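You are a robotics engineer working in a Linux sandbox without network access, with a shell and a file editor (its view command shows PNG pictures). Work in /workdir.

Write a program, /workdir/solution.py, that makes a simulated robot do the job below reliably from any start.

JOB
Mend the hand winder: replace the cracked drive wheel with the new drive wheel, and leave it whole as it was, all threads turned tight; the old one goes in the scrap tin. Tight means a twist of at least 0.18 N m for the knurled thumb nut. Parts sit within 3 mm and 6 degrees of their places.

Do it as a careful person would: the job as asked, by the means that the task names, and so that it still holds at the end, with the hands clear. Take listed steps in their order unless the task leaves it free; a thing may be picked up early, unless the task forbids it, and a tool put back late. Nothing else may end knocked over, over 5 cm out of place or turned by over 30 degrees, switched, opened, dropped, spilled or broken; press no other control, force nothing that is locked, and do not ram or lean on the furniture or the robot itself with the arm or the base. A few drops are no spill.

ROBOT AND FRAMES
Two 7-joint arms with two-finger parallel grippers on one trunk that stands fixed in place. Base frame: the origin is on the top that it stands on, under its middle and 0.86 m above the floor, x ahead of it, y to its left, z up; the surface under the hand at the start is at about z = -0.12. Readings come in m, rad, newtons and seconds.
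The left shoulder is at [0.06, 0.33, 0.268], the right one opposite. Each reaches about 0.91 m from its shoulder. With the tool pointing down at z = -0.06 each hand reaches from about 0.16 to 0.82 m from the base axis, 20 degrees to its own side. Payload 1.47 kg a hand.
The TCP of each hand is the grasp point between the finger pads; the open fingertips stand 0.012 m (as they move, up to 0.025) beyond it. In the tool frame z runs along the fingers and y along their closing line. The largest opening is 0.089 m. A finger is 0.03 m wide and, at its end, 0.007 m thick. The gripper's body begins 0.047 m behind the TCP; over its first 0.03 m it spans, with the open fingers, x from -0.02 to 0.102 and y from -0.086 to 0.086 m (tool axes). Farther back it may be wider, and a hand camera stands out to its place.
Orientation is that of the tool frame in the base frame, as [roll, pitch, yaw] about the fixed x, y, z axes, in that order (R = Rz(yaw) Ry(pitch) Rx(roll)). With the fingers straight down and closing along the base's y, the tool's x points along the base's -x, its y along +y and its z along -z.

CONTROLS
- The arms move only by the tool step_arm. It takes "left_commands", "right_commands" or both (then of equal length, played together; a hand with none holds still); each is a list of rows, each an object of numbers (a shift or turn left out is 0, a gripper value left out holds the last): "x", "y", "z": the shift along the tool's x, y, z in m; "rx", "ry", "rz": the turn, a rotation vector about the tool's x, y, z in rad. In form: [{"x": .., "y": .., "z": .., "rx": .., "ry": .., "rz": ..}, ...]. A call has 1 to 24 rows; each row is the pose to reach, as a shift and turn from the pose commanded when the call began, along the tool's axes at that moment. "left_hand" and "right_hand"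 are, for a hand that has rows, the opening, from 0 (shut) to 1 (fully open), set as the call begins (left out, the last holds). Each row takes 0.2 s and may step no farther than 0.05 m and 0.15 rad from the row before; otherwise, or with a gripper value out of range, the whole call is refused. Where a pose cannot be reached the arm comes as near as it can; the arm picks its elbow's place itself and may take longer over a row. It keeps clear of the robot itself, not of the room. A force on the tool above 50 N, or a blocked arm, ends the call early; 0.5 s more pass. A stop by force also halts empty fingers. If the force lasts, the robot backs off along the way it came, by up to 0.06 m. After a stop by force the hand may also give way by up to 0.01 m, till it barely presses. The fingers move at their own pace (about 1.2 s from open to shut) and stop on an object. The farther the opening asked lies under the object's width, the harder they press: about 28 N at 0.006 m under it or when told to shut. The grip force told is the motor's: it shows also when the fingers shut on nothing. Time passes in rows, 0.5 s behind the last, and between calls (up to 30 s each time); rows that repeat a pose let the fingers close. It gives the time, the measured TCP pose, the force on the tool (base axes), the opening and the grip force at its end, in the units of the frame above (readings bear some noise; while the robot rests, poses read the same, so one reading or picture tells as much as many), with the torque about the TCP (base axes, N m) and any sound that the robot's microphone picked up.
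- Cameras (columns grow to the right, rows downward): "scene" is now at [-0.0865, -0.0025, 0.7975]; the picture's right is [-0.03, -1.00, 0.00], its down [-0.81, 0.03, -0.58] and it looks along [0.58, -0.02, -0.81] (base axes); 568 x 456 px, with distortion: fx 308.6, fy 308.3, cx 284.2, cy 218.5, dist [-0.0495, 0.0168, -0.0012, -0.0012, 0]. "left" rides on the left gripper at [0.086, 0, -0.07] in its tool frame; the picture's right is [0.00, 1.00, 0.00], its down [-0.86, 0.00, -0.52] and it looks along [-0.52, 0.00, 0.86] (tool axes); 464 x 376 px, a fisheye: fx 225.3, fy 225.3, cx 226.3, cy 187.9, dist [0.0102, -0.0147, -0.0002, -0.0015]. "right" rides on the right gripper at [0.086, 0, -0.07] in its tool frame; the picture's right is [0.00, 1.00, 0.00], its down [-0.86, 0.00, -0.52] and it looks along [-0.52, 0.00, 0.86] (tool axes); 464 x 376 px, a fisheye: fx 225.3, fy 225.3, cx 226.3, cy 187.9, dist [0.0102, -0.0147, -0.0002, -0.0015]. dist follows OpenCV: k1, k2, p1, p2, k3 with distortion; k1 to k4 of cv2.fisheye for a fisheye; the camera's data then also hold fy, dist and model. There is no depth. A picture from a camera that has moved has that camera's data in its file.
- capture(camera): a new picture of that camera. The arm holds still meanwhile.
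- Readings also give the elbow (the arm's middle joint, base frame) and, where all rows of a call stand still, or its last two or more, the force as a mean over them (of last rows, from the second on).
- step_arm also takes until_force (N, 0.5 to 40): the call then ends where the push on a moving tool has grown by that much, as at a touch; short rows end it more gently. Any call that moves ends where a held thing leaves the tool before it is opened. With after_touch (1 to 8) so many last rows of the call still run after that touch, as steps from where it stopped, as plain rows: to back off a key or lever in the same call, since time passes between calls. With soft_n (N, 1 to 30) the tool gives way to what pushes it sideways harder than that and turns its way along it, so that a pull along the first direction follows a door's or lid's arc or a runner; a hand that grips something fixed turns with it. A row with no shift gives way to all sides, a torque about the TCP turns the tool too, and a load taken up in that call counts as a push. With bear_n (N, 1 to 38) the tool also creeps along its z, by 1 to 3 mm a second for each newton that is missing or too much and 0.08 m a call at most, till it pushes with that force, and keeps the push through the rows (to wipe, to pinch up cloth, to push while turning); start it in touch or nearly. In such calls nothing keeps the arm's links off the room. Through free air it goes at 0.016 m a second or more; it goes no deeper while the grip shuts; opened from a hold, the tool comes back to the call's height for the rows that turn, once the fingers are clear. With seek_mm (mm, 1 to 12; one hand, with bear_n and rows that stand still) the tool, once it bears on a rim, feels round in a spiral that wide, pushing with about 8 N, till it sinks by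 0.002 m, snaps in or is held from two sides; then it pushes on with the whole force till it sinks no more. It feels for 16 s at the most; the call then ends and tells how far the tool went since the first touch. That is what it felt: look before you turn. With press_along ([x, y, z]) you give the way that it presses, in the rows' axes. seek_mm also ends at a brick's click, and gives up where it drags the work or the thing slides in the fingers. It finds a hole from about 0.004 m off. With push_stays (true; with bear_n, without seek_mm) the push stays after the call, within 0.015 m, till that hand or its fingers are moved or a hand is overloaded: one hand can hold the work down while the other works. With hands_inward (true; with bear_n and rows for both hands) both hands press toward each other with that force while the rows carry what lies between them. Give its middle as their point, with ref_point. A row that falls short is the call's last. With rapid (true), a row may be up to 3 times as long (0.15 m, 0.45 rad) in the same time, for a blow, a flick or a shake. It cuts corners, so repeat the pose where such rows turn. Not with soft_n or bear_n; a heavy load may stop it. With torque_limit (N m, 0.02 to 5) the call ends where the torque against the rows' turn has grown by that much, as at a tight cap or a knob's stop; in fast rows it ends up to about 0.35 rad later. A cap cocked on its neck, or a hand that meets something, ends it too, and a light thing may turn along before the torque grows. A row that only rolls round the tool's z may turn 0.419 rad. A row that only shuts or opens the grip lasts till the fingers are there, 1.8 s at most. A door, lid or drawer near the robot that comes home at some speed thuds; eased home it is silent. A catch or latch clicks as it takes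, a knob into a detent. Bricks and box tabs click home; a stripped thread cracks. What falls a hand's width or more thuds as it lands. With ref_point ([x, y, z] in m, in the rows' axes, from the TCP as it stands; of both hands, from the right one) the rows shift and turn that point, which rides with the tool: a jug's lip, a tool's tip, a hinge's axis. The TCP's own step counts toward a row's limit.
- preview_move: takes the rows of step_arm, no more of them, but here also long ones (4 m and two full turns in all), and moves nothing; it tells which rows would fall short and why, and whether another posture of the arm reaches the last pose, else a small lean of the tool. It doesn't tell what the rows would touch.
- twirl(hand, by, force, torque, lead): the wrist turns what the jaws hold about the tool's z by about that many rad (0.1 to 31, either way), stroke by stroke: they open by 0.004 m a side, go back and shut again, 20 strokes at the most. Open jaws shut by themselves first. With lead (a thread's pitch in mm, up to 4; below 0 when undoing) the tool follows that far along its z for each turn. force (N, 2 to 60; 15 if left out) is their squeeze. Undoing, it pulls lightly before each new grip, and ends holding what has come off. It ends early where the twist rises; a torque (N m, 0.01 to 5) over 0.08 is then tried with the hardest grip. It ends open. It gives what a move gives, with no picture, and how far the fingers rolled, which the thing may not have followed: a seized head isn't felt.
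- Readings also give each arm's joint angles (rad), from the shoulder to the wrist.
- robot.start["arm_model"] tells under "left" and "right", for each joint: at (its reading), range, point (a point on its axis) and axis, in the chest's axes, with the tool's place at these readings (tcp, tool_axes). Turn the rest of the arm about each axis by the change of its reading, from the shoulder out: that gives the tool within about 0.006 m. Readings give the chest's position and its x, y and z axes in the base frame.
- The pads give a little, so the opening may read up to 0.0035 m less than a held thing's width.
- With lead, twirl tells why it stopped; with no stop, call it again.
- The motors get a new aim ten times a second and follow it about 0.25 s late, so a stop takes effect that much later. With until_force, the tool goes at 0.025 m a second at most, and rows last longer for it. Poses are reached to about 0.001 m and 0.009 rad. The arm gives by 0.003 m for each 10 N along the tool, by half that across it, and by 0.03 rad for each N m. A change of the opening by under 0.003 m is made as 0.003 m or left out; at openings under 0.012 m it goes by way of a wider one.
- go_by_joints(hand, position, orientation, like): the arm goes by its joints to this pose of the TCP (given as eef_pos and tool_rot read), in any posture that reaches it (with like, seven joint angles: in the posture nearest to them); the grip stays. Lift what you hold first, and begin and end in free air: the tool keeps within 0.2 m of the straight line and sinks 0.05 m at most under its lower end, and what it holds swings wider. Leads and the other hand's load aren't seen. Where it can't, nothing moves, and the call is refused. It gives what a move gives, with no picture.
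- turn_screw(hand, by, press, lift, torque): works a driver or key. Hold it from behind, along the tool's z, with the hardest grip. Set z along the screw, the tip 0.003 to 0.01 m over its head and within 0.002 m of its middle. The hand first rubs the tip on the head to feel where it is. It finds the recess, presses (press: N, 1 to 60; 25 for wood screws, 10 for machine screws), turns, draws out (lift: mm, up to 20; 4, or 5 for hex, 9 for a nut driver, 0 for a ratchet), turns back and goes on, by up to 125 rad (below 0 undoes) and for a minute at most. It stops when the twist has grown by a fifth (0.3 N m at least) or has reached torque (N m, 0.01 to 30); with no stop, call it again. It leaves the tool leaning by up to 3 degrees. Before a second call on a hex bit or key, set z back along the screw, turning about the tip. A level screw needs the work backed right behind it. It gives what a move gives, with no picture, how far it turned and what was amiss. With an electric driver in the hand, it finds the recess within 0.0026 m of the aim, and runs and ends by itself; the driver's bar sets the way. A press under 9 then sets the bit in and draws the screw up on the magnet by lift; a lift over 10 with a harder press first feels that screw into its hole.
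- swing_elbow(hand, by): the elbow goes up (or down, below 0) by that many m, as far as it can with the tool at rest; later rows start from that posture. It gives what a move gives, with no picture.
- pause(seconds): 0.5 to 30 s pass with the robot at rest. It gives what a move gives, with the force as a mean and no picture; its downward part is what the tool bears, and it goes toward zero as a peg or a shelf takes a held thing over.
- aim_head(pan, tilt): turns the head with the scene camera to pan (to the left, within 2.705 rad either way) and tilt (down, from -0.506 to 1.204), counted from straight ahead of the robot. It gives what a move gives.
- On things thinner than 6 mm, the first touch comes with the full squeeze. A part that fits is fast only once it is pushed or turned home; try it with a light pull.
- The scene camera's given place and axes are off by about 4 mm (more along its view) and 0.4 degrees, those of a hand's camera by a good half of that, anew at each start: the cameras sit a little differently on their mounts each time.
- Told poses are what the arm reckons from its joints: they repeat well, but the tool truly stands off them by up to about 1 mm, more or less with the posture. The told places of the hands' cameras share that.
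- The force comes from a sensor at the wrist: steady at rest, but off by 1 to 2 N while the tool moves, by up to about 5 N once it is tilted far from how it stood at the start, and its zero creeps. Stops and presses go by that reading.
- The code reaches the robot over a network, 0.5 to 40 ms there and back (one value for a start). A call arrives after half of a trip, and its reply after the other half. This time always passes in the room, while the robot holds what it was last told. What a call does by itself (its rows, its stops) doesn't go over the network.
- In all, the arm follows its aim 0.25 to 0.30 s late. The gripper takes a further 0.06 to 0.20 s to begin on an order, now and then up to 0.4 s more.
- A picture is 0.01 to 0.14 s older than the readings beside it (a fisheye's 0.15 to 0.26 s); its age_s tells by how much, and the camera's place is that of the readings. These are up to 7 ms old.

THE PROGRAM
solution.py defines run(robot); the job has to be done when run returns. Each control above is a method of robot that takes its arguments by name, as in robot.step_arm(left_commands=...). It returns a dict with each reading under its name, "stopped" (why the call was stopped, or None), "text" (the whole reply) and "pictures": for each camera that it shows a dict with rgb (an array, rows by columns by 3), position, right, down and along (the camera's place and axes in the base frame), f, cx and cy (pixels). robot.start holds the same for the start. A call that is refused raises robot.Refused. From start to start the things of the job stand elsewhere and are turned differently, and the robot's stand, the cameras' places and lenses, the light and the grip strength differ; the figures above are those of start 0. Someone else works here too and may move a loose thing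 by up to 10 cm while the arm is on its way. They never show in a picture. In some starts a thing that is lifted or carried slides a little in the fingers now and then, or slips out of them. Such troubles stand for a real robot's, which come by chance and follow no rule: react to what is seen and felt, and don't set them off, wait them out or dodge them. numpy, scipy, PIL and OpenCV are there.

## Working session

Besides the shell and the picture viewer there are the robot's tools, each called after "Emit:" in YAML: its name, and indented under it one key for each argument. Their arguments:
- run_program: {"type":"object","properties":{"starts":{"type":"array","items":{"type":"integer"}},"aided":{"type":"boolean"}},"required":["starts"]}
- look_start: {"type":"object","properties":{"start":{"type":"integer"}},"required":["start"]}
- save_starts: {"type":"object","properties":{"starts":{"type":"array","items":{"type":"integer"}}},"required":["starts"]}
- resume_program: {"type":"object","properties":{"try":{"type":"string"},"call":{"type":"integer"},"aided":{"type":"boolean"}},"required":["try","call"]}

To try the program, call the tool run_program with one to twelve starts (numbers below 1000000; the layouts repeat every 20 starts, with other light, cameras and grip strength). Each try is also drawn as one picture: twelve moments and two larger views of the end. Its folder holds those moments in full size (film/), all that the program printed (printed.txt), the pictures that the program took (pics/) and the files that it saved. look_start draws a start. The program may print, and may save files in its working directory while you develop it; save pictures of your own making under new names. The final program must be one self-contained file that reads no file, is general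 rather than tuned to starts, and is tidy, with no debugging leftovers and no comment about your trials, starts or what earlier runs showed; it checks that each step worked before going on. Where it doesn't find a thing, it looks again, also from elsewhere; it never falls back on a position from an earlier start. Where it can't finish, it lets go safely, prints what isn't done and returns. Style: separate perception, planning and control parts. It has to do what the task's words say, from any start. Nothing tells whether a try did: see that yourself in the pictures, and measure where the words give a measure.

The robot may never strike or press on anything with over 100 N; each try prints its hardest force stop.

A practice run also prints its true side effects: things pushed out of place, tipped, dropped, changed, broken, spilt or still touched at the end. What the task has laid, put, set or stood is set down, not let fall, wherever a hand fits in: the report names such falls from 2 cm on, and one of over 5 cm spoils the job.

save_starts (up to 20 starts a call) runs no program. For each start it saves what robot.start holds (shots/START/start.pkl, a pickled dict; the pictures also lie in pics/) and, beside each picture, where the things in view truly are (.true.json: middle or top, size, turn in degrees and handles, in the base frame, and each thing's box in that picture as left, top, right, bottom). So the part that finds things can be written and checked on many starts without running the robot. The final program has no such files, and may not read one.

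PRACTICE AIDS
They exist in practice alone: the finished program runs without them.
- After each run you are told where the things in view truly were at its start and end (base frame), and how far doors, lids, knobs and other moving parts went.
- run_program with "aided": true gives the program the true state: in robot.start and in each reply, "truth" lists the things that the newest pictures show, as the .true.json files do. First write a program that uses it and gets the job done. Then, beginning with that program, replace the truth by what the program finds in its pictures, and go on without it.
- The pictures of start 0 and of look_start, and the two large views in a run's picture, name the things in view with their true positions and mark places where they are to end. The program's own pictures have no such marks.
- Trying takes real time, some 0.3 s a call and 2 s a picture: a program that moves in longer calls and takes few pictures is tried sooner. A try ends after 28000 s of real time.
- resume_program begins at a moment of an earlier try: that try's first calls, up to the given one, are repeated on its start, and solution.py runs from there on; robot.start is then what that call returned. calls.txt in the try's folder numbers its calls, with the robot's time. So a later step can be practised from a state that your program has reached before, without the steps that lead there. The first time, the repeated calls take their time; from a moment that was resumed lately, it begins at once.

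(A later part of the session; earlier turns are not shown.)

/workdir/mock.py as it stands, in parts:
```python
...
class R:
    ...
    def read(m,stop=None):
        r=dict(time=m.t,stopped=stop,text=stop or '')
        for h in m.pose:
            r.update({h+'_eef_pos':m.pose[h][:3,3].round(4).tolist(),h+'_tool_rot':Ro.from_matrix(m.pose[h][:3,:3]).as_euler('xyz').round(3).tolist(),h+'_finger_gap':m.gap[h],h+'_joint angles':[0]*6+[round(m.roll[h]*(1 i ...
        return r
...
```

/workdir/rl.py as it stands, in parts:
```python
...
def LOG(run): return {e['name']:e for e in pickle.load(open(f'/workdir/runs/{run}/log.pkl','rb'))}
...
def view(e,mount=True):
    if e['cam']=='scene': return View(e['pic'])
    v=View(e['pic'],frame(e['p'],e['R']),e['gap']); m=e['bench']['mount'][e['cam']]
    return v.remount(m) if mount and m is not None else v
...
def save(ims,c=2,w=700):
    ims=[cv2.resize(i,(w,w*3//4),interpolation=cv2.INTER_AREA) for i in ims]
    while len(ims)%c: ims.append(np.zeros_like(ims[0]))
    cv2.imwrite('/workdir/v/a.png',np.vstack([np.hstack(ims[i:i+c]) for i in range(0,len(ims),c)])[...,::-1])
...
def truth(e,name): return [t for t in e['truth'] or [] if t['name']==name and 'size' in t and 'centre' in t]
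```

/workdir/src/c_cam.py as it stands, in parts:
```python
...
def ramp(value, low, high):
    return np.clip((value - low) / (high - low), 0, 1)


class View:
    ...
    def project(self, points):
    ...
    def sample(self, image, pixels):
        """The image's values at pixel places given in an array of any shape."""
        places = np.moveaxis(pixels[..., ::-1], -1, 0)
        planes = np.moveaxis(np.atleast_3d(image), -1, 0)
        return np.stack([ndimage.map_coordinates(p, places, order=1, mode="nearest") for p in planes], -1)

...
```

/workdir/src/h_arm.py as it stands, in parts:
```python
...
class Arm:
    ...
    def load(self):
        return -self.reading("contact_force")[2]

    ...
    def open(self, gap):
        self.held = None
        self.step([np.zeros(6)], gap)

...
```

Emit:
run_program:
  starts: [1,2,4,5,6,8,12,18]
  aided: true

```text
start 1: the program ran to its end; ended at 523 s after 345 calls; force stops 0; side effects: none; picture: runs/018_start1/film.png
truly, at the start (base frame, m): large flywheel middle [0.568, -0.129, -0.07], turned 90.0 degrees; drive wheel middle [0.645, 0.18, -0.086], turned 126.0 degrees; bridge plate middle [0.568, -0.1, -0.068], turned 90.0 degrees; winding core middle [0.568, -0.072, -0.031], turned 90.0 degrees; knurled thumb nut middle [0.568, -0.19, -0.056], turned 90.0 degrees; knurled thumb nut middle [0.568, -0.01, -0.056], turned 90.0 degrees; hand crank middle [0.568, -0.129, -0.043], turned 90.0 degrees; scrap tin top [0.493, 0.15, -0.108], turned 90.0 degrees; scrap tin middle [0.493, 0.15, -0.098], turned 90.0 degrees; blue napkin middle [0.486, -0.525, -0.1], its own corners [[0.562, -0.591, -0.116], [0.571, -0.444, -0.114], [0.407, -0.441, -0.116], [0.404, -0.609, -0.098]],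 41% lying open; winder base middle [0.568, -0.1, -0.083], turned 90.0 degrees; napkin tray middle [0.573, -0.525, -0.1], turned 90.0 degrees; red napkin middle [0.663, -0.522, -0.098], its own corners [[0.742, -0.609, -0.116], [0.723, -0.441, -0.099], [0.577, -0.445, -0.114], [0.582, -0.602, -0.116]], 40% lying open; mending board middle [0.578, -0.1, -0.116], turned 90.0 degrees; hand winder leaflet middle [0.308, -0.1, 0.013], turned 90.0 degrees
truly, at the end (base frame, m): large flywheel middle [0.569, -0.129, -0.07], turned 90.0 degrees; drive wheel middle [0.61, 0.062, -0.086], turned 127.0 degrees; bridge plate middle [0.57, -0.214, -0.072], turned 89.0 degrees; winding core middle [0.644, -0.135, -0.081], turned 93.0 degrees; knurled thumb nut middle [0.614, -0.197, -0.088], turned 159.0 degrees; knurled thumb nut middle [0.533, -0.024, -0.088], turned 53.0 degrees; hand crank middle [0.479, -0.197, -0.093], turned 85.0 degrees; cracked drive wheel middle [0.537, 0.053, -0.098], turned -101.0 degrees; scrap tin top [0.493, 0.15, -0.108], turned 90.0 degrees; blue napkin middle [0.486, -0.525, -0.1], its own corners [[0.562, -0.591, -0.116], [0.571, -0.444, -0.114], [0.407, -0.441, -0.116], [0.404, -0.609, -0.098]], 41% lying open; napkin tray middle [0.573, -0.525, -0.1], turned 90.0 degrees
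[68 132s] DROP core f 0.63 from [37.8, 56.5, 100.4] to [35.0, 75.2, 30.7] tilt 0 yaw 93.0
[99 168s] DROP crank f 0.87 from [95.8, -80.6, 81.8] to [97.2, -90.1, 18.7] tilt 0 yaw 85.0
[165 275s] DROP nut_a f 0.10 from [90.8, 1.0, 78.3] to [97.4, 44.8, 23.7] tilt 180 yaw 160.0
[227 374s] DROP nut_b f 0.13 from [-89.9, 0.0, 77.8] to [-75.9, -36.6, 23.7] tilt 180 yaw 53.0
[258 412s] DROP plate f 0.66 from [112.4, 5.8, 81.4] to [114.0, -0.1, 39.7] tilt 20 yaw 89.0
[289 450s] DROP old f 0.34 from [-85.7, -21.1, 77.6] to [-153.6, -33.2, 13.7] tilt 107 yaw -101.0
[340 516s] DROP new f 0.54 from [-162.4, 41.9, 76.8] to [-162.2, 41.4, 25.7] tilt 0 yaw 127.0
[345 523s] end

start 2: the program ran to its end; ended at 480 s after 324 calls; force stops 0; side effects: wd worn was dropped, not set down; picture: runs/018_start2/film.png
truly, at the start (base frame, m): large flywheel middle [0.382, 0.129, 0.05], turned -90.0 degrees; drive wheel middle [0.33, -0.121, 0.034], turned -56.0 degrees; bridge plate middle [0.382, 0.1, 0.052], turned -90.0 degrees; winding core middle [0.382, 0.072, 0.089], turned -90.0 degrees; knurled thumb nut middle [0.382, 0.19, 0.064], turned -90.0 degrees; knurled thumb nut middle [0.382, 0.01, 0.064], turned -90.0 degrees; hand crank middle [0.382, 0.129, 0.077], turned -90.0 degrees; scrap tin top [0.457, -0.15, 0.012], turned -90.0 degrees; scrap tin middle [0.457, -0.15, 0.022], turned -90.0 degrees; hand winder leaflet middle [0.642, 0.1, 0.133], turned -90.0 degrees; winder base middle [0.382, 0.1, 0.037], turned -90.0 degrees; mending board middle [0.372, 0.1, 0.004], turned -90.0 degrees; blue napkin middle [0.464, 0.525, 0.02], its own corners [[0.387, 0.591, 0.004], [0.379, 0.444, 0.006], [0.542, 0.441, 0.004], [0.545, 0.609, 0.022]],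 41% lying open; napkin tray middle [0.377, 0.525, 0.02], turned -90.0 degrees; red napkin middle [0.287, 0.522, 0.022], its own corners [[0.207, 0.609, 0.004], [0.227, 0.441, 0.021], [0.373, 0.445, 0.006], [0.367, 0.602, 0.004]], 40% lying open
truly, at the end (base frame, m): large flywheel middle [0.382, 0.129, 0.05], turned -89.0 degrees; drive wheel middle [0.313, -0.046, 0.022], turned -55.0 degrees; bridge plate middle [0.35, 0.186, 0.04], turned -111.0 degrees; winding core middle [0.257, 0.006, 0.025], turned -89.0 degrees; knurled thumb nut middle [0.373, -0.035, 0.016], turned 169.0 degrees; knurled thumb nut middle [0.473, -0.068, 0.016], turned -106.0 degrees; hand crank middle [0.273, 0.124, 0.016], turned -76.0 degrees; cracked drive wheel middle [0.439, -0.149, 0.026], turned 94.0 degrees; scrap tin top [0.457, -0.15, 0.012], turned -90.0 degrees; red napkin middle [0.287, 0.522, 0.022], its own corners [[0.207, 0.609, 0.004], [0.227, 0.441, 0.021], [0.373, 0.445, 0.006], [0.367, 0.602, 0.004]], 40% lying open; napkin tray middle [0.377, 0.525, 0.02], turned -90.0 degrees; blue napkin middle [0.464, 0.525, 0.02], its own corners [[0.387, 0.591, 0.004], [0.379, 0.444, 0.006], [0.542, 0.441, 0.004], [0.545, 0.609, 0.022]], 41% lying open
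[67 123s] DROP core f 0.58 from [-80.0, 48.1, 100.0] to [-95.1, 123.6, 16.4] tilt 98 yaw -89.0
[98 157s] DROP crank f 0.17 from [28.2, 1.2, 82.9] to [23.1, 107.0, 7.4] tilt 149 yaw -75.0
[162 261s] DROP nut_a f 0.89 from [-113.9, 5.9, 77.1] to [-135.3, 7.3, 7.4] tilt 0 yaw 168.0
[223 363s] DROP nut_b f 0.49 from [-104.1, -28.0, 77.5] to [-168.1, -92.4, 7.4] tilt 0 yaw -106.0
[254 399s] DROP plate f 0.52 from [84.2, 5.2, 81.9] to [85.3, 30.3, 31.4] tilt 32 yaw -112.0
[285 433s] DROP old f 0.70 from [-166.4, -46.2, 77.2] to [-249.8, -58.4, 17.4] tilt 107 yaw 94.0
[317 469s] DROP new f 0.61 from [-123.6, 26.4, 77.0] to [-146.9, 67.7, 13.4] tilt 107 yaw -55.0
[324 480s] end

start 4: the program ran to its end; ended at 502 s after 341 calls; force stops 0; side effects: none; picture: runs/018_start4/film.png
truly, at the start (base frame, m): large flywheel middle [0.568, -0.129, -0.07], turned 90.0 degrees; drive wheel middle [0.609, 0.101, -0.086], turned -12.0 degrees; bridge plate middle [0.568, -0.1, -0.068], turned 90.0 degrees; winding core middle [0.568, -0.072, -0.031], turned 90.0 degrees; knurled thumb nut middle [0.568, -0.19, -0.056], turned 90.0 degrees; knurled thumb nut middle [0.568, -0.01, -0.056], turned 90.0 degrees; hand crank middle [0.568, -0.129, -0.043], turned 90.0 degrees; cracked drive wheel middle [0.568, -0.072, -0.068], turned 90.0 degrees; scrap tin top [0.493, 0.15, -0.108], turned 90.0 degrees; hand winder leaflet middle [0.308, -0.1, 0.013], turned 90.0 degrees; scrap tin middle [0.493, 0.15, -0.098], turned 90.0 degrees; winder base middle [0.568, -0.1, -0.083], turned 90.0 degrees; mending board middle [0.578, -0.1, -0.116], turned 90.0 degrees; blue napkin middle [0.486, -0.525, -0.1], its own corners [[0.562, -0.591, -0.116], [0.571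, -0.444, -0.114], [0.407, -0.441, -0.116], [0.404, -0.609, -0.098]], 41% lying open
truly, at the end (base frame, m): large flywheel middle [0.567, -0.13, -0.07], turned 91.0 degrees; drive wheel middle [0.583, 0.094, -0.086], turned -15.0 degrees; bridge plate middle [0.6, -0.202, -0.092], turned 63.0 degrees; winding core middle [0.427, -0.053, -0.096], turned -142.0 degrees; knurled thumb nut middle [0.487, -0.064, -0.104], turned 2.0 degrees; knurled thumb nut middle [0.506, 0.014, -0.104], turned 133.0 degrees; hand crank middle [0.664, -0.172, -0.093], turned 91.0 degrees; cracked drive wheel middle [0.509, 0.037, -0.09], turned 140.0 degrees; scrap tin top [0.493, 0.15, -0.108], turned 90.0 degrees; blue napkin middle [0.486, -0.525, -0.1], its own corners [[0.562, -0.591, -0.116], [0.571, -0.444, -0.114], [0.407, -0.441, -0.116], [0.404, -0.609, -0.098]], 41% lying open; napkin tray middle [0.573, -0.525, -0.1], turned 90.0 degrees
[66 118s] DROP core f 0.20 from [-34.9, -8.4, 99.7] to [-47.7, -140.0, 15.9] tilt 98 yaw -139.0
[97 154s] DROP crank f 0.81 from [75.2, 87.0, 81.4] to [71.1, 97.2, 18.9] tilt 0 yaw 91.0
[159 254s] DROP nut_a f 0.44 from [8.3, -32.2, 79.3] to [-37.0, -80.2, 7.9] tilt 180 yaw 2.0
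[220 350s] DROP nut_b f 0.71 from [-116.3, -47.8, 78.2] to [-115.0, -61.1, 7.9] tilt 0 yaw 133.0
[251 386s] DROP plate f 0.55 from [88.6, 3.1, 82.3] to [100.6, 33.3, 19.9] tilt 0 yaw 63.0
[282 423s] DROP old f 0.75 from [-177.0, -52.5, 76.5] to [-138.9, -57.7, 21.9] tilt 80 yaw 140.0
[336 495s] DROP new f 0.38 from [-200.8, 7.5, 77.5] to [-194.4, 16.2, 25.9] tilt 0 yaw -15.0
[341 502s] end

start 5: the program ran to its end; ended at 441 s after 290 calls; force stops 0; side effects: none; picture: runs/018_start5/film.png
truly, at the start (base frame, m): large flywheel middle [0.332, 0.129, 0.05], turned -90.0 degrees; drive wheel middle [0.264, -0.049, 0.034], turned -179.0 degrees; bridge plate middle [0.332, 0.1, 0.052], turned -90.0 degrees; winding core middle [0.332, 0.072, 0.089], turned -90.0 degrees; knurled thumb nut middle [0.332, 0.19, 0.064], turned -90.0 degrees; knurled thumb nut middle [0.332, 0.01, 0.064], turned -90.0 degrees; hand crank middle [0.332, 0.129, 0.077], turned -90.0 degrees; scrap tin top [0.407, -0.15, 0.012], turned -90.0 degrees; blue napkin middle [0.414, 0.525, 0.02], its own corners [[0.337, 0.591, 0.004], [0.329, 0.444, 0.006], [0.492, 0.441, 0.004], [0.495, 0.609, 0.022]], 41% lying open; hand winder leaflet middle [0.592, 0.1, 0.133], turned -90.0 degrees; scrap tin middle [0.407, -0.15, 0.022], turned -90.0 degrees; napkin tray middle [0.327, 0.525, 0.02], turned -90.0 degrees; winder base middle [0.332, 0.1, 0.037], turned -90.0 degrees; red napkin middle [0.237, 0.522, 0.022], its own corners [[0.157, 0.609, 0.004], [0.177, 0.441, 0.021], [0.323, 0.445, 0.006], [0.317, 0.602, 0.004]], 40% lying open; mending board middle [0.322, 0.1, 0.004], turned -90.0 degrees
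truly, at the end (base frame, m): large flywheel middle [0.332, 0.129, 0.05], turned -90.0 degrees; drive wheel middle [0.27, -0.035, 0.034], turned -180.0 degrees; bridge plate middle [0.333, 0.113, 0.079], turned -91.0 degrees; winding core middle [0.17, 0.154, 0.022], turned -79.0 degrees; knurled thumb nut middle [0.296, -0.055, 0.016], turned 149.0 degrees; knurled thumb nut middle [0.31, -0.078, 0.016], turned -158.0 degrees; hand crank middle [0.232, 0.052, 0.016], turned -131.0 degrees; cracked drive wheel middle [0.332, 0.071, 0.052], turned -90.0 degrees; scrap tin top [0.407, -0.15, 0.012], turned -90.0 degrees; blue napkin middle [0.414, 0.525, 0.02], its own corners [[0.337, 0.591, 0.004], [0.329, 0.444, 0.006], [0.492, 0.441, 0.004], [0.495, 0.609, 0.022]], 41% lying open; napkin tray middle [0.327, 0.525, 0.02], turned -90.0 degrees; red napkin middle [0.237, 0.522, 0.022], its own corners [[0.157, 0.609, 0.004], [0.177, 0.441, 0.021], [0.323, 0.445, 0.006], [0.317, 0.602, 0.004]], 40% lying open
[67 120s] DROP core f 0.25 from [-63.0, 14.6, 100.7] to [53.6, 162.7, 14.0] tilt 93 yaw -79.0
[98 154s] DROP crank f 0.26 from [-20.7, 15.8, 82.1] to [-47.8, 100.2, 8.0] tilt 149 yaw -131.0
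[161 262s] DROP nut_a f 0.77 from [-141.1, 33.5, 78.7] to [-155.7, 34.7, 8.0] tilt 0 yaw 149.0
[219 362s] DROP nut_b f 0.79 from [-192.3, 73.8, 77.5] to [-177.3, 22.0, 8.0] tilt 180 yaw -158.0
[250 396s] DROP plate f 0.11 from [3.3, -0.8, 82.5] to [13.6, -0.2, 71.0] tilt 5 yaw -91.0
[250 396s] TROUBLE no hand can reach the cracked drive wheel
[252 396s] recover 
[285 433s] DROP new f 0.22 from [-139.1, 63.3, 86.4] to [-134.5, 62.5, 26.0] tilt 0 yaw -180.0
[290 441s] end

start 6: the program ran to its end; ended at 480 s after 321 calls; force stops 0; side effects: none; picture: runs/018_start6/film.png
truly, at the start (base frame, m): large flywheel middle [0.332, 0.129, 0.05], turned -90.0 degrees; drive wheel middle [0.214, -0.068, 0.034], turned -103.0 degrees; bridge plate middle [0.332, 0.1, 0.052], turned -90.0 degrees; winding core middle [0.332, 0.072, 0.089], turned -90.0 degrees; knurled thumb nut middle [0.332, 0.19, 0.064], turned -90.0 degrees; knurled thumb nut middle [0.332, 0.01, 0.064], turned -90.0 degrees; hand crank middle [0.332, 0.129, 0.077], turned -90.0 degrees; scrap tin top [0.407, -0.15, 0.012], turned -90.0 degrees; hand winder leaflet middle [0.595, 0.074, 0.133], turned -89.0 degrees; scrap tin middle [0.407, -0.15, 0.022], turned -90.0 degrees; winder base middle [0.332, 0.1, 0.037], turned -90.0 degrees; mending board middle [0.322, 0.1, 0.004], turned -90.0 degrees; blue napkin middle [0.414, 0.525, 0.02], its own corners [[0.337, 0.591, 0.004], [0.329, 0.444, 0.006], [0.492, 0.441, 0.004], [0.495, 0.609, 0.022]], 41% lying open; napkin tray middle [0.327, 0.525, 0.02], turned -90.0 degrees; red napkin middle [0.237, 0.522, 0.022], its own corners [[0.157, 0.609, 0.004], [0.177, 0.441, 0.021], [0.323, 0.445, 0.006], [0.317, 0.602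, 0.004]], 40% lying open
truly, at the end (base frame, m): large flywheel middle [0.332, 0.129, 0.05], turned -90.0 degrees; drive wheel middle [0.228, -0.046, 0.034], turned -97.0 degrees; bridge plate middle [0.373, 0.19, 0.028], turned -54.0 degrees; winding core middle [0.265, 0.034, 0.032], turned -123.0 degrees; knurled thumb nut middle [0.297, -0.021, 0.016], turned -168.0 degrees; knurled thumb nut middle [0.309, -0.043, 0.019], turned -6.0 degrees; hand crank middle [0.244, 0.106, 0.016], turned 130.0 degrees; cracked drive wheel middle [0.362, -0.049, 0.022], turned 175.0 degrees; scrap tin top [0.407, -0.15, 0.012], turned -90.0 degrees; blue napkin middle [0.414, 0.525, 0.02], its own corners [[0.337, 0.591, 0.004], [0.329, 0.444, 0.006], [0.492, 0.441, 0.004], [0.495, 0.609, 0.022]], 41% lying open; napkin tray middle [0.327, 0.525, 0.02], turned -90.0 degrees; red napkin middle [0.237, 0.522, 0.022], its own corners [[0.157, 0.609, 0.004], [0.177, 0.441, 0.021], [0.323, 0.445, 0.006], [0.317, 0.602, 0.004]], 40% lying open
[67 125s] DROP core f 0.22 from [-50.0, 6.0, 99.0] to [-68.2, 68.1, 23.6] tilt 114 yaw -118.0
[98 159s] DROP crank f 0.44 from [-60.9, 17.2, 82.1] to [5.4, 87.9, 7.6] tilt 149 yaw 130.0
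[161 266s] DROP nut_a f 0.71 from [-109.7, 31.3, 78.5] to [-121.3, 34.1, 7.6] tilt 0 yaw -168.0
[218 362s] DROP nut_b f 0.45 from [-129.3, 14.9, 78.8] to [-144.0, 23.2, 10.6] tilt 41 yaw -6.0
[250 398s] DROP plate f 0.46 from [73.0, -2.5, 81.8] to [90.0, -41.8, 19.6] tilt 0 yaw -54.0
[282 435s] DROP old f 0.75 from [-174.4, -52.5, 77.1] to [-149.8, -31.0, 13.6] tilt 107 yaw 175.0
[314 470s] DROP new f 0.19 from [-158.3, 109.2, 77.4] to [-147.1, 103.0, 25.6] tilt 0 yaw -97.0
[321 480s] end

start 8: the program ran to its end; ended at 520 s after 344 calls; force stops 0; side effects: none; picture: runs/018_start8/film.png
truly, at the start (base frame, m): large flywheel middle [0.568, -0.129, -0.07], turned 90.0 degrees; drive wheel middle [0.634, 0.046, -0.086], turned 175.0 degrees; bridge plate middle [0.568, -0.1, -0.068], turned 90.0 degrees; winding core middle [0.568, -0.072, -0.031], turned 90.0 degrees; knurled thumb nut middle [0.568, -0.19, -0.056], turned 90.0 degrees; knurled thumb nut middle [0.568, -0.01, -0.056], turned 90.0 degrees; hand crank middle [0.568, -0.129, -0.043], turned 90.0 degrees; scrap tin top [0.493, 0.15, -0.108], turned 90.0 degrees; scrap tin middle [0.493, 0.15, -0.098], turned 90.0 degrees; winder base middle [0.568, -0.1, -0.083], turned 90.0 degrees; blue napkin middle [0.486, -0.525, -0.1], its own corners [[0.562, -0.591, -0.116], [0.571, -0.444, -0.114], [0.407, -0.441, -0.116], [0.404, -0.609, -0.098]], 41% lying open; mending board middle [0.578, -0.1, -0.116], turned 90.0 degrees; napkin tray middle [0.573, -0.525, -0.1], turned 90.0 degrees; red napkin middle [0.663, -0.522, -0.098], its own corners [[0.742, -0.609, -0.116], [0.723, -0.441, -0.099], [0.577, -0.445, -0.114], [0.582, -0.602, -0.116]], 40% lying open; hand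 winder leaflet middle [0.3, -0.085, 0.013], turned 90.0 degrees
truly, at the end (base frame, m): large flywheel middle [0.567, -0.129, -0.07], turned 90.0 degrees; drive wheel middle [0.588, -0.035, -0.07], turned 174.0 degrees; bridge plate middle [0.598, -0.192, -0.086], turned 78.0 degrees; winding core middle [0.487, -0.022, -0.081], turned 90.0 degrees; knurled thumb nut middle [0.498, -0.166, -0.104], turned 39.0 degrees; knurled thumb nut middle [0.62, -0.255, -0.104], turned -103.0 degrees; hand crank middle [0.648, -0.18, -0.093], turned 84.0 degrees; cracked drive wheel middle [0.518, 0.048, -0.086], turned 92.0 degrees; scrap tin top [0.493, 0.15, -0.108], turned 90.0 degrees; blue napkin middle [0.486, -0.525, -0.1], its own corners [[0.562, -0.591, -0.116], [0.571, -0.444, -0.114], [0.407, -0.441, -0.116], [0.404, -0.609, -0.098]], 41% lying open; napkin tray middle [0.573, -0.525, -0.1], turned 90.0 degrees
[67 118s] DROP core f 0.59 from [-71.4, -51.1, 98.9] to [-77.8, -80.1, 31.1] tilt 0 yaw 90.0
[98 156s] DROP crank f 0.63 from [72.4, 64.2, 82.0] to [76.8, 75.1, 27.1] tilt 21 yaw 82.0
[165 267s] DROP nut_a f 0.66 from [64.3, -55.6, 79.2] to [66.4, -69.0, 8.1] tilt 0 yaw 39.0
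[226 371s] DROP nut_b f 0.30 from [-2.7, 2.5, 77.5] to [7.3, -0.5, 56.1] tilt 0 yaw 146.0
[257 408s] DROP plate f 0.45 from [68.7, 2.1, 82.1] to [92.4, 32.2, 27.1] tilt 15 yaw 78.0
[288 446s] DROP old f 0.58 from [-139.2, -39.9, 76.3] to [-147.8, -48.2, 26.1] tilt 0 yaw 92.0
[339 512s] DROP new f 0.76 from [-74.4, 26.1, 76.7] to [-64.6, 22.1, 42.1] tilt 0 yaw 174.0
[344 520s] end

start 12: the program ran to its end; ended at 467 s after 311 calls; force stops 0; side effects: none; picture: runs/018_start12/film.png
truly, at the start (base frame, m): large flywheel middle [0.568, -0.129, -0.07], turned 90.0 degrees; drive wheel middle [0.597, 0.083, -0.086], turned 168.0 degrees; bridge plate middle [0.568, -0.1, -0.068], turned 90.0 degrees; winding core middle [0.568, -0.072, -0.031], turned 90.0 degrees; knurled thumb nut middle [0.568, -0.19, -0.056], turned 90.0 degrees; knurled thumb nut middle [0.568, -0.01, -0.056], turned 90.0 degrees; hand crank middle [0.568, -0.129, -0.043], turned 90.0 degrees; scrap tin top [0.493, 0.15, -0.108], turned 90.0 degrees; blue napkin middle [0.486, -0.525, -0.1], its own corners [[0.562, -0.591, -0.116], [0.571, -0.444, -0.114], [0.407, -0.441, -0.116], [0.404, -0.609, -0.098]], 41% lying open; scrap tin middle [0.493, 0.15, -0.098], turned 90.0 degrees; napkin tray middle [0.573, -0.525, -0.1], turned 90.0 degrees; red napkin middle [0.663, -0.522, -0.098], its own corners [[0.742, -0.609, -0.116], [0.723, -0.441, -0.099], [0.577, -0.445, -0.114], [0.582, -0.602, -0.116]], 40% lying open; hand winder leaflet middle [0.308, -0.1, 0.013], turned 90.0 degrees; winder base middle [0.568, -0.1, -0.083], turned 90.0 degrees; mending board middle [0.578, -0.1, -0.116], turned 90.0 degrees
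truly, at the end (base frame, m): large flywheel middle [0.569, -0.129, -0.07], turned 90.0 degrees; drive wheel middle [0.588, -0.034, -0.07], turned 160.0 degrees; bridge plate middle [0.544, -0.172, -0.078], turned 141.0 degrees; winding core middle [0.645, -0.187, -0.081], turned 85.0 degrees; knurled thumb nut middle [0.509, -0.288, -0.104], turned 89.0 degrees; knurled thumb nut middle [0.503, -0.002, -0.104], turned 76.0 degrees; hand crank middle [0.479, -0.223, -0.093], turned 81.0 degrees; cracked drive wheel middle [0.568, -0.072, -0.068], turned 90.0 degrees; scrap tin top [0.493, 0.15, -0.108], turned 90.0 degrees; blue napkin middle [0.486, -0.525, -0.1], its own corners [[0.562, -0.591, -0.116], [0.571, -0.444, -0.114], [0.407, -0.441, -0.116], [0.404, -0.609, -0.098]], 41% lying open; napkin tray middle [0.573, -0.525, -0.1], turned 90.0 degrees
[51 111s] TEXT heard: thud
[67 126s] DROP core f 0.89 from [83.5, 86.2, 98.9] to [86.4, 50.6, 36.7] tilt 43 yaw 90.0
[99 162s] DROP crank f 0.71 from [79.4, -63.4, 81.7] to [76.3, -65.9, 28.7] tilt 27 yaw 95.0
[159 258s] DROP nut_a f 0.17 from [69.5, -7.5, 77.9] to [67.8, -8.6, 55.7] tilt 0 yaw 162.0
[221 357s] DROP nut_b f 0.68 from [-116.0, -45.2, 78.4] to [-96.6, -65.3, 7.7] tilt 0 yaw 76.0
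[252 393s] DROP plate f 0.30 from [38.9, 2.0, 82.3] to [67.2, -8.9, 50.7] tilt 35 yaw 104.0
[252 393s] TROUBLE no hand can reach the cracked drive wheel
[254 393s] recover 
[306 460s] DROP new f 0.78 from [-84.5, 11.6, 81.3] to [-65.6, 19.4, 41.7] tilt 0 yaw 160.0
[311 467s] end

start 18: the program ran to its end; ended at 480 s after 315 calls; force stops 0; side effects: none; picture: runs/018_start18/film.png
truly, at the start (base frame, m): large flywheel middle [0.332, 0.129, 0.05], turned -90.0 degrees; drive wheel middle [0.237, 0.006, 0.034], turned -153.0 degrees; bridge plate middle [0.332, 0.1, 0.052], turned -90.0 degrees; winding core middle [0.332, 0.071, 0.089], turned -90.0 degrees; knurled thumb nut middle [0.332, 0.19, 0.064], turned -90.0 degrees; knurled thumb nut middle [0.332, 0.01, 0.064], turned -90.0 degrees; hand crank middle [0.332, 0.129, 0.077], turned -90.0 degrees; scrap tin top [0.407, -0.15, 0.012], turned -90.0 degrees; scrap tin middle [0.407, -0.15, 0.022], turned -90.0 degrees; hand winder leaflet middle [0.597, 0.134, 0.133], turned -89.0 degrees; winder base middle [0.332, 0.1, 0.037], turned -90.0 degrees; mending board middle [0.322, 0.1, 0.004], turned -90.0 degrees; blue napkin middle [0.414, 0.525, 0.02], its own corners [[0.337, 0.591, 0.004], [0.329, 0.444, 0.006], [0.492, 0.441, 0.004], [0.496, 0.609, 0.022]], 41% lying open; napkin tray middle [0.327, 0.525, 0.02], turned -90.0 degrees; red napkin middle [0.237, 0.522, 0.022], its own corners [[0.157, 0.609, 0.004], [0.177, 0.441, 0.021], [0.323, 0.445, 0.006], [0.317, 0.602, 0.004]], 40% lying open
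truly, at the end (base frame, m): large flywheel middle [0.332, 0.129, 0.05], turned -90.0 degrees; drive wheel middle [0.239, 0.006, 0.034], turned -150.0 degrees; bridge plate middle [0.359, 0.232, 0.028], turned -68.0 degrees; winding core middle [0.254, -0.083, 0.025], turned -19.0 degrees; knurled thumb nut middle [0.339, -0.139, 0.016], turned 157.0 degrees; hand crank middle [0.247, 0.104, 0.027], turned -91.0 degrees; cracked drive wheel middle [0.333, 0.071, 0.052], turned -89.0 degrees; scrap tin top [0.407, -0.15, 0.012], turned -90.0 degrees; blue napkin middle [0.414, 0.525, 0.02], its own corners [[0.337, 0.591, 0.004], [0.329, 0.444, 0.006], [0.492, 0.441, 0.004], [0.496, 0.609, 0.022]], 41% lying open; napkin tray middle [0.327, 0.525, 0.02], turned -90.0 degrees; red napkin middle [0.237, 0.522, 0.022], its own corners [[0.157, 0.609, 0.004], [0.177, 0.441, 0.021], [0.323, 0.445, 0.006], [0.317, 0.602, 0.004]], 40% lying open
[67 124s] DROP core f 0.59 from [-110.8, 35.0, 99.4] to [-183.6, 78.4, 17.2] tilt 98 yaw -19.0
[98 159s] DROP crank f 0.73 from [13.5, 75.1, 82.1] to [3.7, 85.7, 19.2] tilt 0 yaw -91.0
[161 263s] DROP nut_a f 0.14 from [90.0, 0.5, 78.2] to [146.0, -35.1, 8.2] tilt 0 yaw 19.0
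[219 369s] DROP nut_b f 0.87 from [-217.0, 35.6, 79.3] to [-238.8, -6.8, 8.2] tilt 180 yaw 157.0
[250 405s] DROP plate f 0.62 from [130.1, -5.2, 82.2] to [131.8, -25.3, 20.2] tilt 0 yaw -68.0
[281 440s] DROP old f 0.07 from [-28.6, -1.0, 76.5] to [-29.4, 0.4, 44.2] tilt 0 yaw -89.0
[310 473s] DROP new f 0.24 from [-89.6, 89.1, 82.3] to [-94.5, 94.3, 26.2] tilt 0 yaw -150.0
[315 480s] end
```

```bash
cd /workdir; cat > dv.py <<'EOF'
# dv.py run key ... : the 4 views after a drop
import sys
exec(open('rl.py').read())
N={'core':'winding core','crank':'hand crank','plate':'bridge plate','old':'cracked drive wheel','new':'drive wheel','nut_a':'knurled thumb nut','nut_b':'knurled thumb nut'}
def drops(run):
    out={}
    for e in LOG(run).values():
        if 'drop' in e: out.setdefault(e['drop'][0],[]).append(e)
    return out
if __name__=='__main__':
    ims=[]
    for a in sys.argv[1:]:
        s,k=a.split(':'); es=drops(f'018_start{s}')[k]
        for e in es:
            ims.append(e['pic']['rgb']); print(a,e['time'],[(t['centre'],t['yaw'],t['tilt']) for t in truth(e,N[k])])
    save(ims,4,464)
EOF
python dv.py 12:core 8:crank 6:nut_b 2:plate
```

```text
12:core 117.0 [([0.618, -0.186, -0.075], 90.0, 43)]
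12:core 119.2 [([0.618, -0.186, -0.075], 90.0, 43)]
12:core 121.5 [([0.618, -0.186, -0.075], 90.0, 43)]
12:core 123.8 [([0.618, -0.186, -0.075], 90.0, 43)]
8:crank 147.1 [([0.642, -0.177, -0.085], 82.0, 21)]
8:crank 149.4 [([0.642, -0.177, -0.085], 82.0, 21)]
8:crank 151.8 [([0.642, -0.177, -0.085], 82.0, 21)]
8:crank 154.2 [([0.642, -0.177, -0.085], 82.0, 21)]
6:nut_b 354.3 [([0.297, -0.021, 0.016], -168.0, 0), ([0.309, -0.043, 0.019], -6.0, 41)]
6:nut_b 356.1 [([0.297, -0.021, 0.016], -168.0, 0), ([0.309, -0.043, 0.019], -6.0, 41)]
6:nut_b 358.4 [([0.297, -0.021, 0.016], -168.0, 0), ([0.309, -0.043, 0.019], -6.0, 41)]
6:nut_b 360.7 [([0.297, -0.021, 0.016], -168.0, 0), ([0.309, -0.043, 0.019], -6.0, 41)]
2:plate 390.0 [([0.351, 0.186, 0.04], -112.0, 32)]
2:plate 392.1 [([0.351, 0.186, 0.04], -112.0, 32)]
2:plate 394.4 [([0.351, 0.186, 0.04], -112.0, 32)]
2:plate 396.8 [([0.351, 0.186, 0.04], -112.0, 32)]
```

View /workdir/v/a.png

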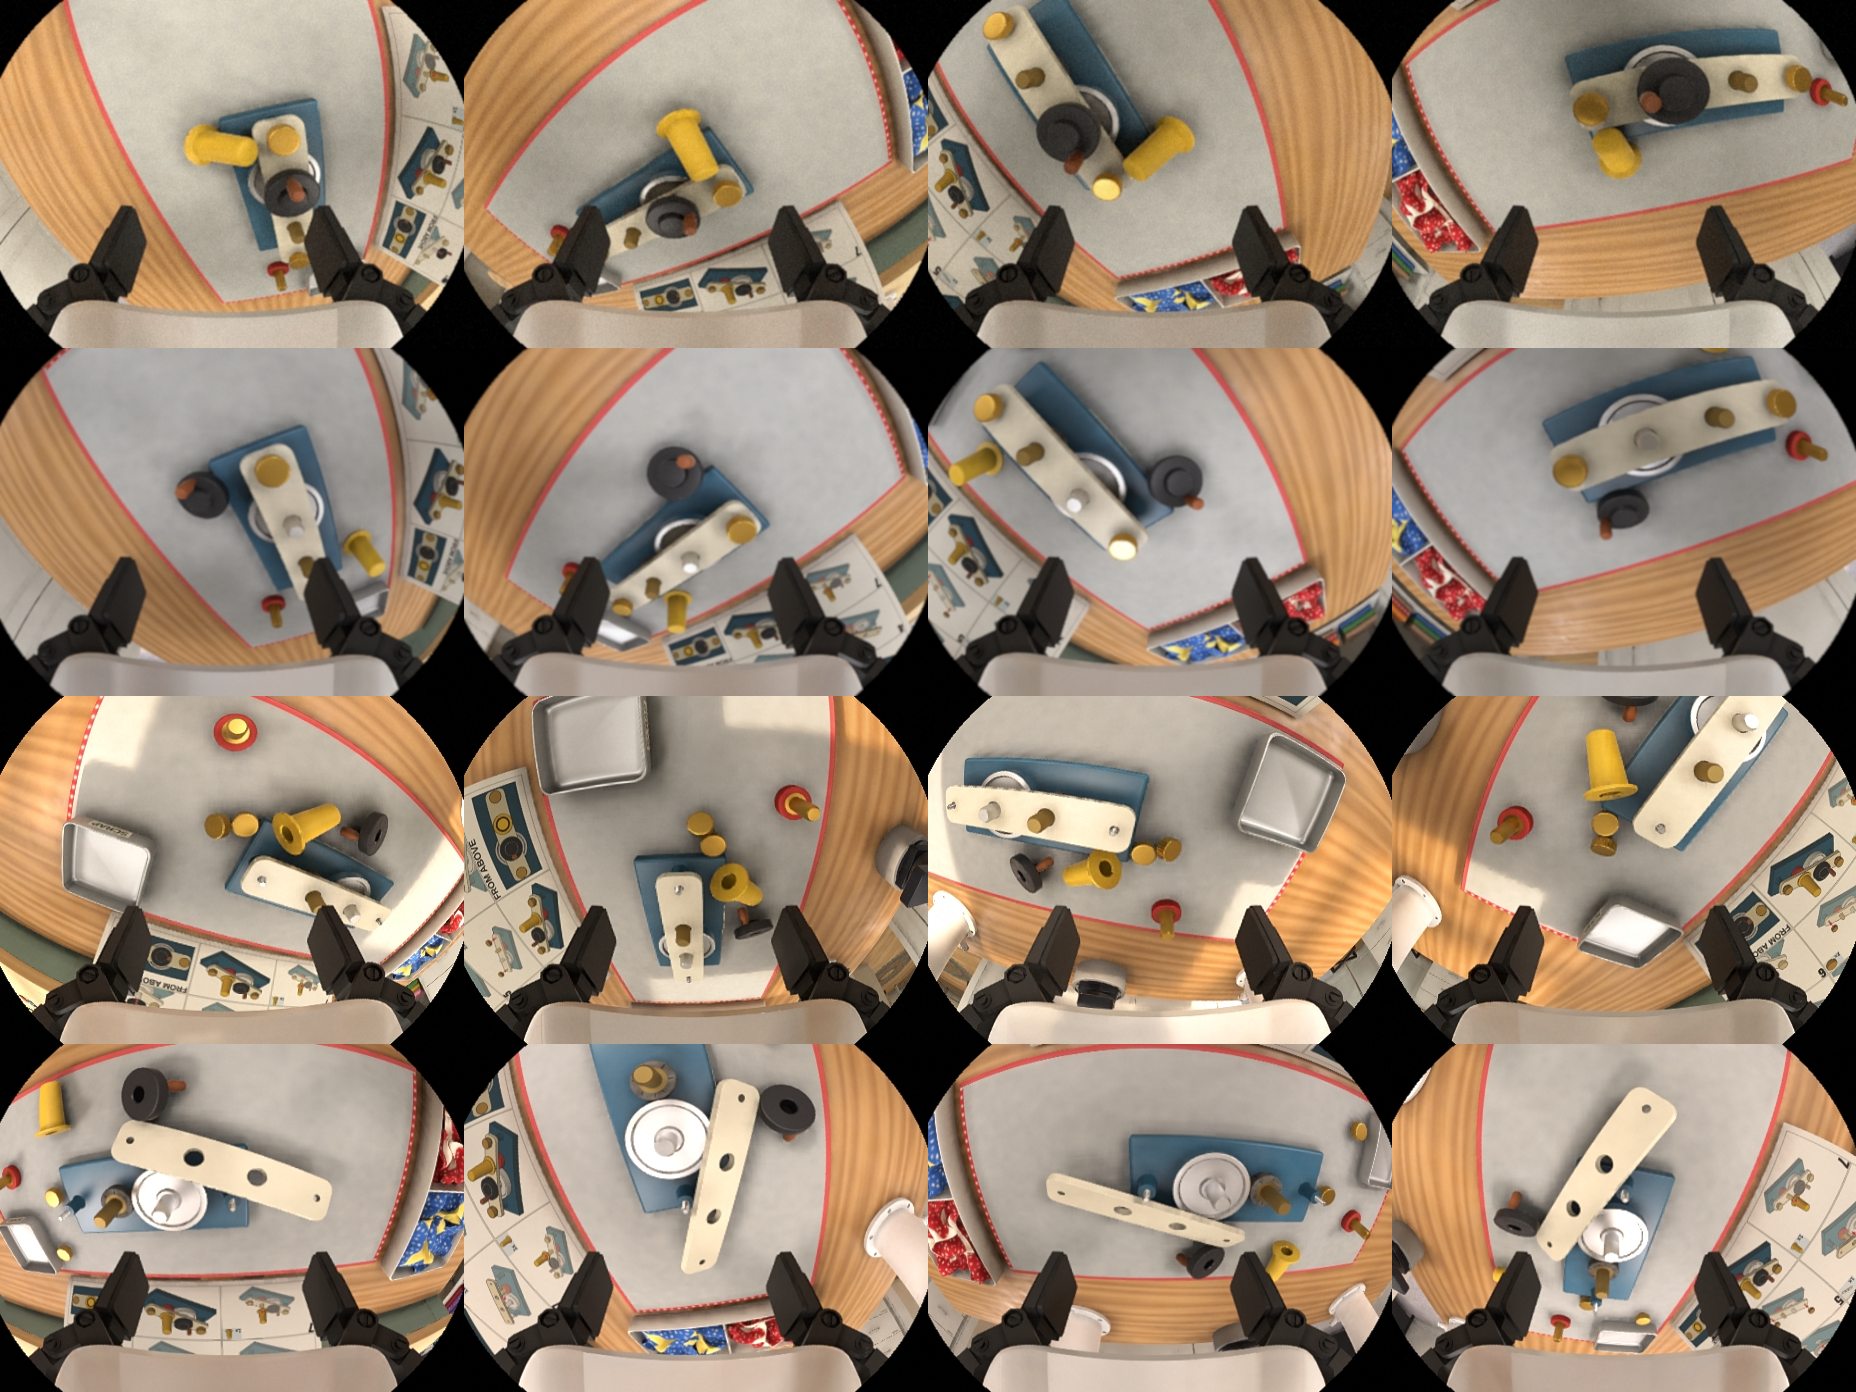

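```bash
cd /workdir; cat > t17.py <<'EOF'
__name__='x'
exec(open('dv.py').read())
ims=[]
for s,k in ((1,'nut_a'),(4,'nut_a'),(5,'nut_b'),(6,'nut_b'),(4,'nut_b')):
    es=drops(f'018_start{s}')[k]; at=es[0]['drop'][1]
    ts=[t for e in es for t in truth(e,N[k])]; t=max(ts,key=lambda t:t['tilt']) if (s,k)!=(4,'nut_b') else min(ts,key=lambda t:t['tilt'])
    for e in es:
        v=view(e); x,y=v.project(np.array(t['centre'])); ims.append(cv2.resize(cv2.getRectSubPix(e['pic']['rgb'],(64,48),(float(x),float(y))),(320,240),interpolation=cv2.INTER_CUBIC))
save(ims,4,320)
import json
for s in (1,2):
    T={}
    for f in glob.glob(f'shots/{s}/**/*.true.json',recursive=True): T.update({t['name']:t for t in json.load(open(f))['things'] if 'size' in t})
    for n in ('hand winder leaflet','napkin tray'): print({k:v for k,v in T[n].items() if k in('name','centre','size','yaw','tilt','foot_top_z')})
st=pickle.load(open('shots/1/start.pkl','rb'))
for h in ('left','right'):
    m=st['arm_model'][h]
    for k in m: print(h,k,np.round(m[k],3).tolist())
EOF
python t17.py
```

```text
{'name': 'hand winder leaflet', 'centre': [0.308, -0.1, 0.013], 'size': [0.42, 0.193, 0.265], 'yaw': 90.0, 'tilt': 0, 'foot_top_z': [-0.12, 0.145]}
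{'name': 'napkin tray', 'centre': [0.573, -0.525, -0.1], 'size': [0.175, 0.35, 0.04], 'yaw': 90.0, 'tilt': 0, 'foot_top_z': [-0.12, -0.08]}
{'name': 'hand winder leaflet', 'centre': [0.642, 0.1, 0.133], 'size': [0.42, 0.193, 0.265], 'yaw': -90.0, 'tilt': 0, 'foot_top_z': [0.0, 0.265]}
{'name': 'napkin tray', 'centre': [0.377, 0.525, 0.02], 'size': [0.175, 0.35, 0.04], 'yaw': -90.0, 'tilt': 0, 'foot_top_z': [0.0, 0.04]}
left at [0.02, 0.404, 0.391, 1.661, -0.167, 1.109, -2.682]
left range [[-3.054, 3.054], [-2.025, 2.059], [-3.054, 3.054], [-0.052, 3.159], [-3.054, 3.054], [-1.658, 3.107], [-3.054, 3.054]]
left point [[0.06, 0.33, 0.0], [0.06, 0.33, 0.0], [0.175, 0.328, 0.269], [0.219, 0.307, 0.25], [0.531, 0.168, 0.166], [0.531, 0.168, 0.166], [0.599, 0.134, 0.069]]
left axis [[0.0, 0.0, -1.0], [0.02, 1.0, 0.0], [-0.393, 0.008, -0.919], [0.37, 0.917, -0.15], [-0.803, 0.397, 0.445], [0.442, 0.897, -0.001], [0.0, 0.001, 1.0]]Traceback (most recent call last):
  File "/workdir/t17.py", line 18, in <module>
    for k in m: print(h,k,np.round(m[k],3).tolist())
                          ~~~~~~~~^^^^^^^^
    return _wrapfunc(a, 'round', decimals=decimals, out=out)
    return _wrapit(obj, method, *args, **kwds)
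    result = getattr(arr, method)(*args, **kwds)
numpy._core._exceptions._UFuncOutputCastingError: Cannot cast ufunc 'multiply' output from dtype('float64') to dtype('bool') with casting rule 'same_kind'
```

View /workdir/v/a.png

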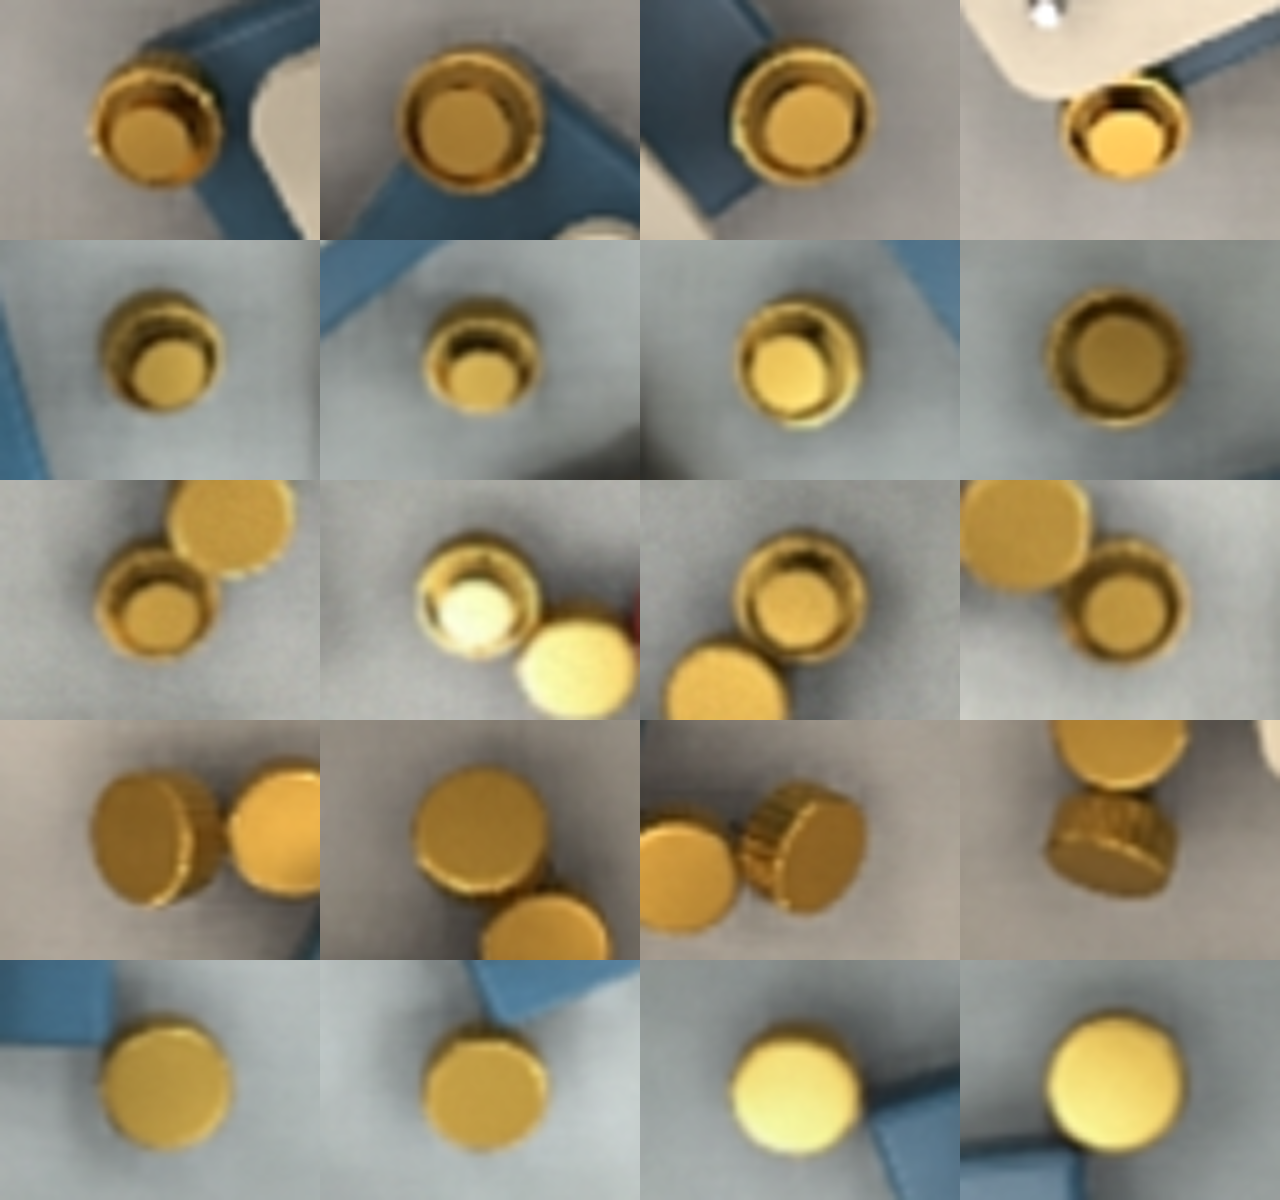

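```bash
cd /workdir; cat > t18.py <<'EOF'
__name__='x'
exec(open('dv.py').read())
def chan(v):
    red, green, blue = np.moveaxis(np.log(cv2.GaussianBlur(v.rgb, (0, 0), 0.7) + 8), -1, 0)
    warm, yellow = red - green, green - blue
    for within in (0.25, 0.15, 0.1):
        plain = (np.hypot(warm, yellow) < within) & (green > 4.3) & (red < 5.53)
        if plain.sum() > 500: warm, yellow = warm - np.median(warm[plain]), yellow - np.median(yellow[plain])
    return warm,yellow,green-np.median(green[plain])
ims=[]
for s in (1,2,4,5,6,8,12,18):
    es=drops(f'018_start{s}')['plate']
    for e in es[1:3]:
        v=view(e); w,y,g=chan(v)
        t=truth(e,'bridge plate')[0]; a=np.radians(t['yaw']); P=np.array(t['centre'])+np.outer([-0.012,0,0.012],[np.cos(a),np.sin(a),0])
        px=v.project(P); print(s,[np.round(v.sample(c,px).mean(),3) for c in (w,y,g)])
        cream=ramp(y,0.025,0.06)*ramp(np.hypot(w,y),0.3,0.2)*ramp(g,-0.15,0.05)
        ims+= [e['pic']['rgb'],np.repeat((cream*255).astype(np.uint8)[...,None],3,2)]
save(ims,8,240)
EOF
python t18.py
```

```text
1 [np.float32(0.019), np.float32(0.056), np.float32(0.288)]
1 [np.float32(0.03), np.float32(0.074), np.float32(0.168)]
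2 [np.float32(0.013), np.float32(0.085), np.float32(0.204)]
2 [np.float32(0.035), np.float32(0.094), np.float32(0.193)]
4 [np.float32(0.008), np.float32(0.032), np.float32(0.267)]
4 [np.float32(0.031), np.float32(-0.017), np.float32(0.264)]
5 [np.float32(0.013), np.float32(0.064), np.float32(0.254)]
5 [np.float32(0.041), np.float32(0.091), np.float32(0.223)]
6 [np.float32(0.018), np.float32(0.069), np.float32(0.147)]
6 [np.float32(0.014), np.float32(0.068), np.float32(0.211)]
8 [np.float32(0.013), np.float32(0.057), np.float32(0.321)]
8 [np.float32(0.022), np.float32(0.077), np.float32(0.304)]
12 [np.float32(0.019), np.float32(0.087), np.float32(0.245)]
12 [np.float32(0.03), np.float32(0.085), np.float32(0.195)]
18 [np.float32(0.027), np.float32(0.087), np.float32(0.208)]
18 [np.float32(0.034), np.float32(0.084), np.float32(0.183)]
```

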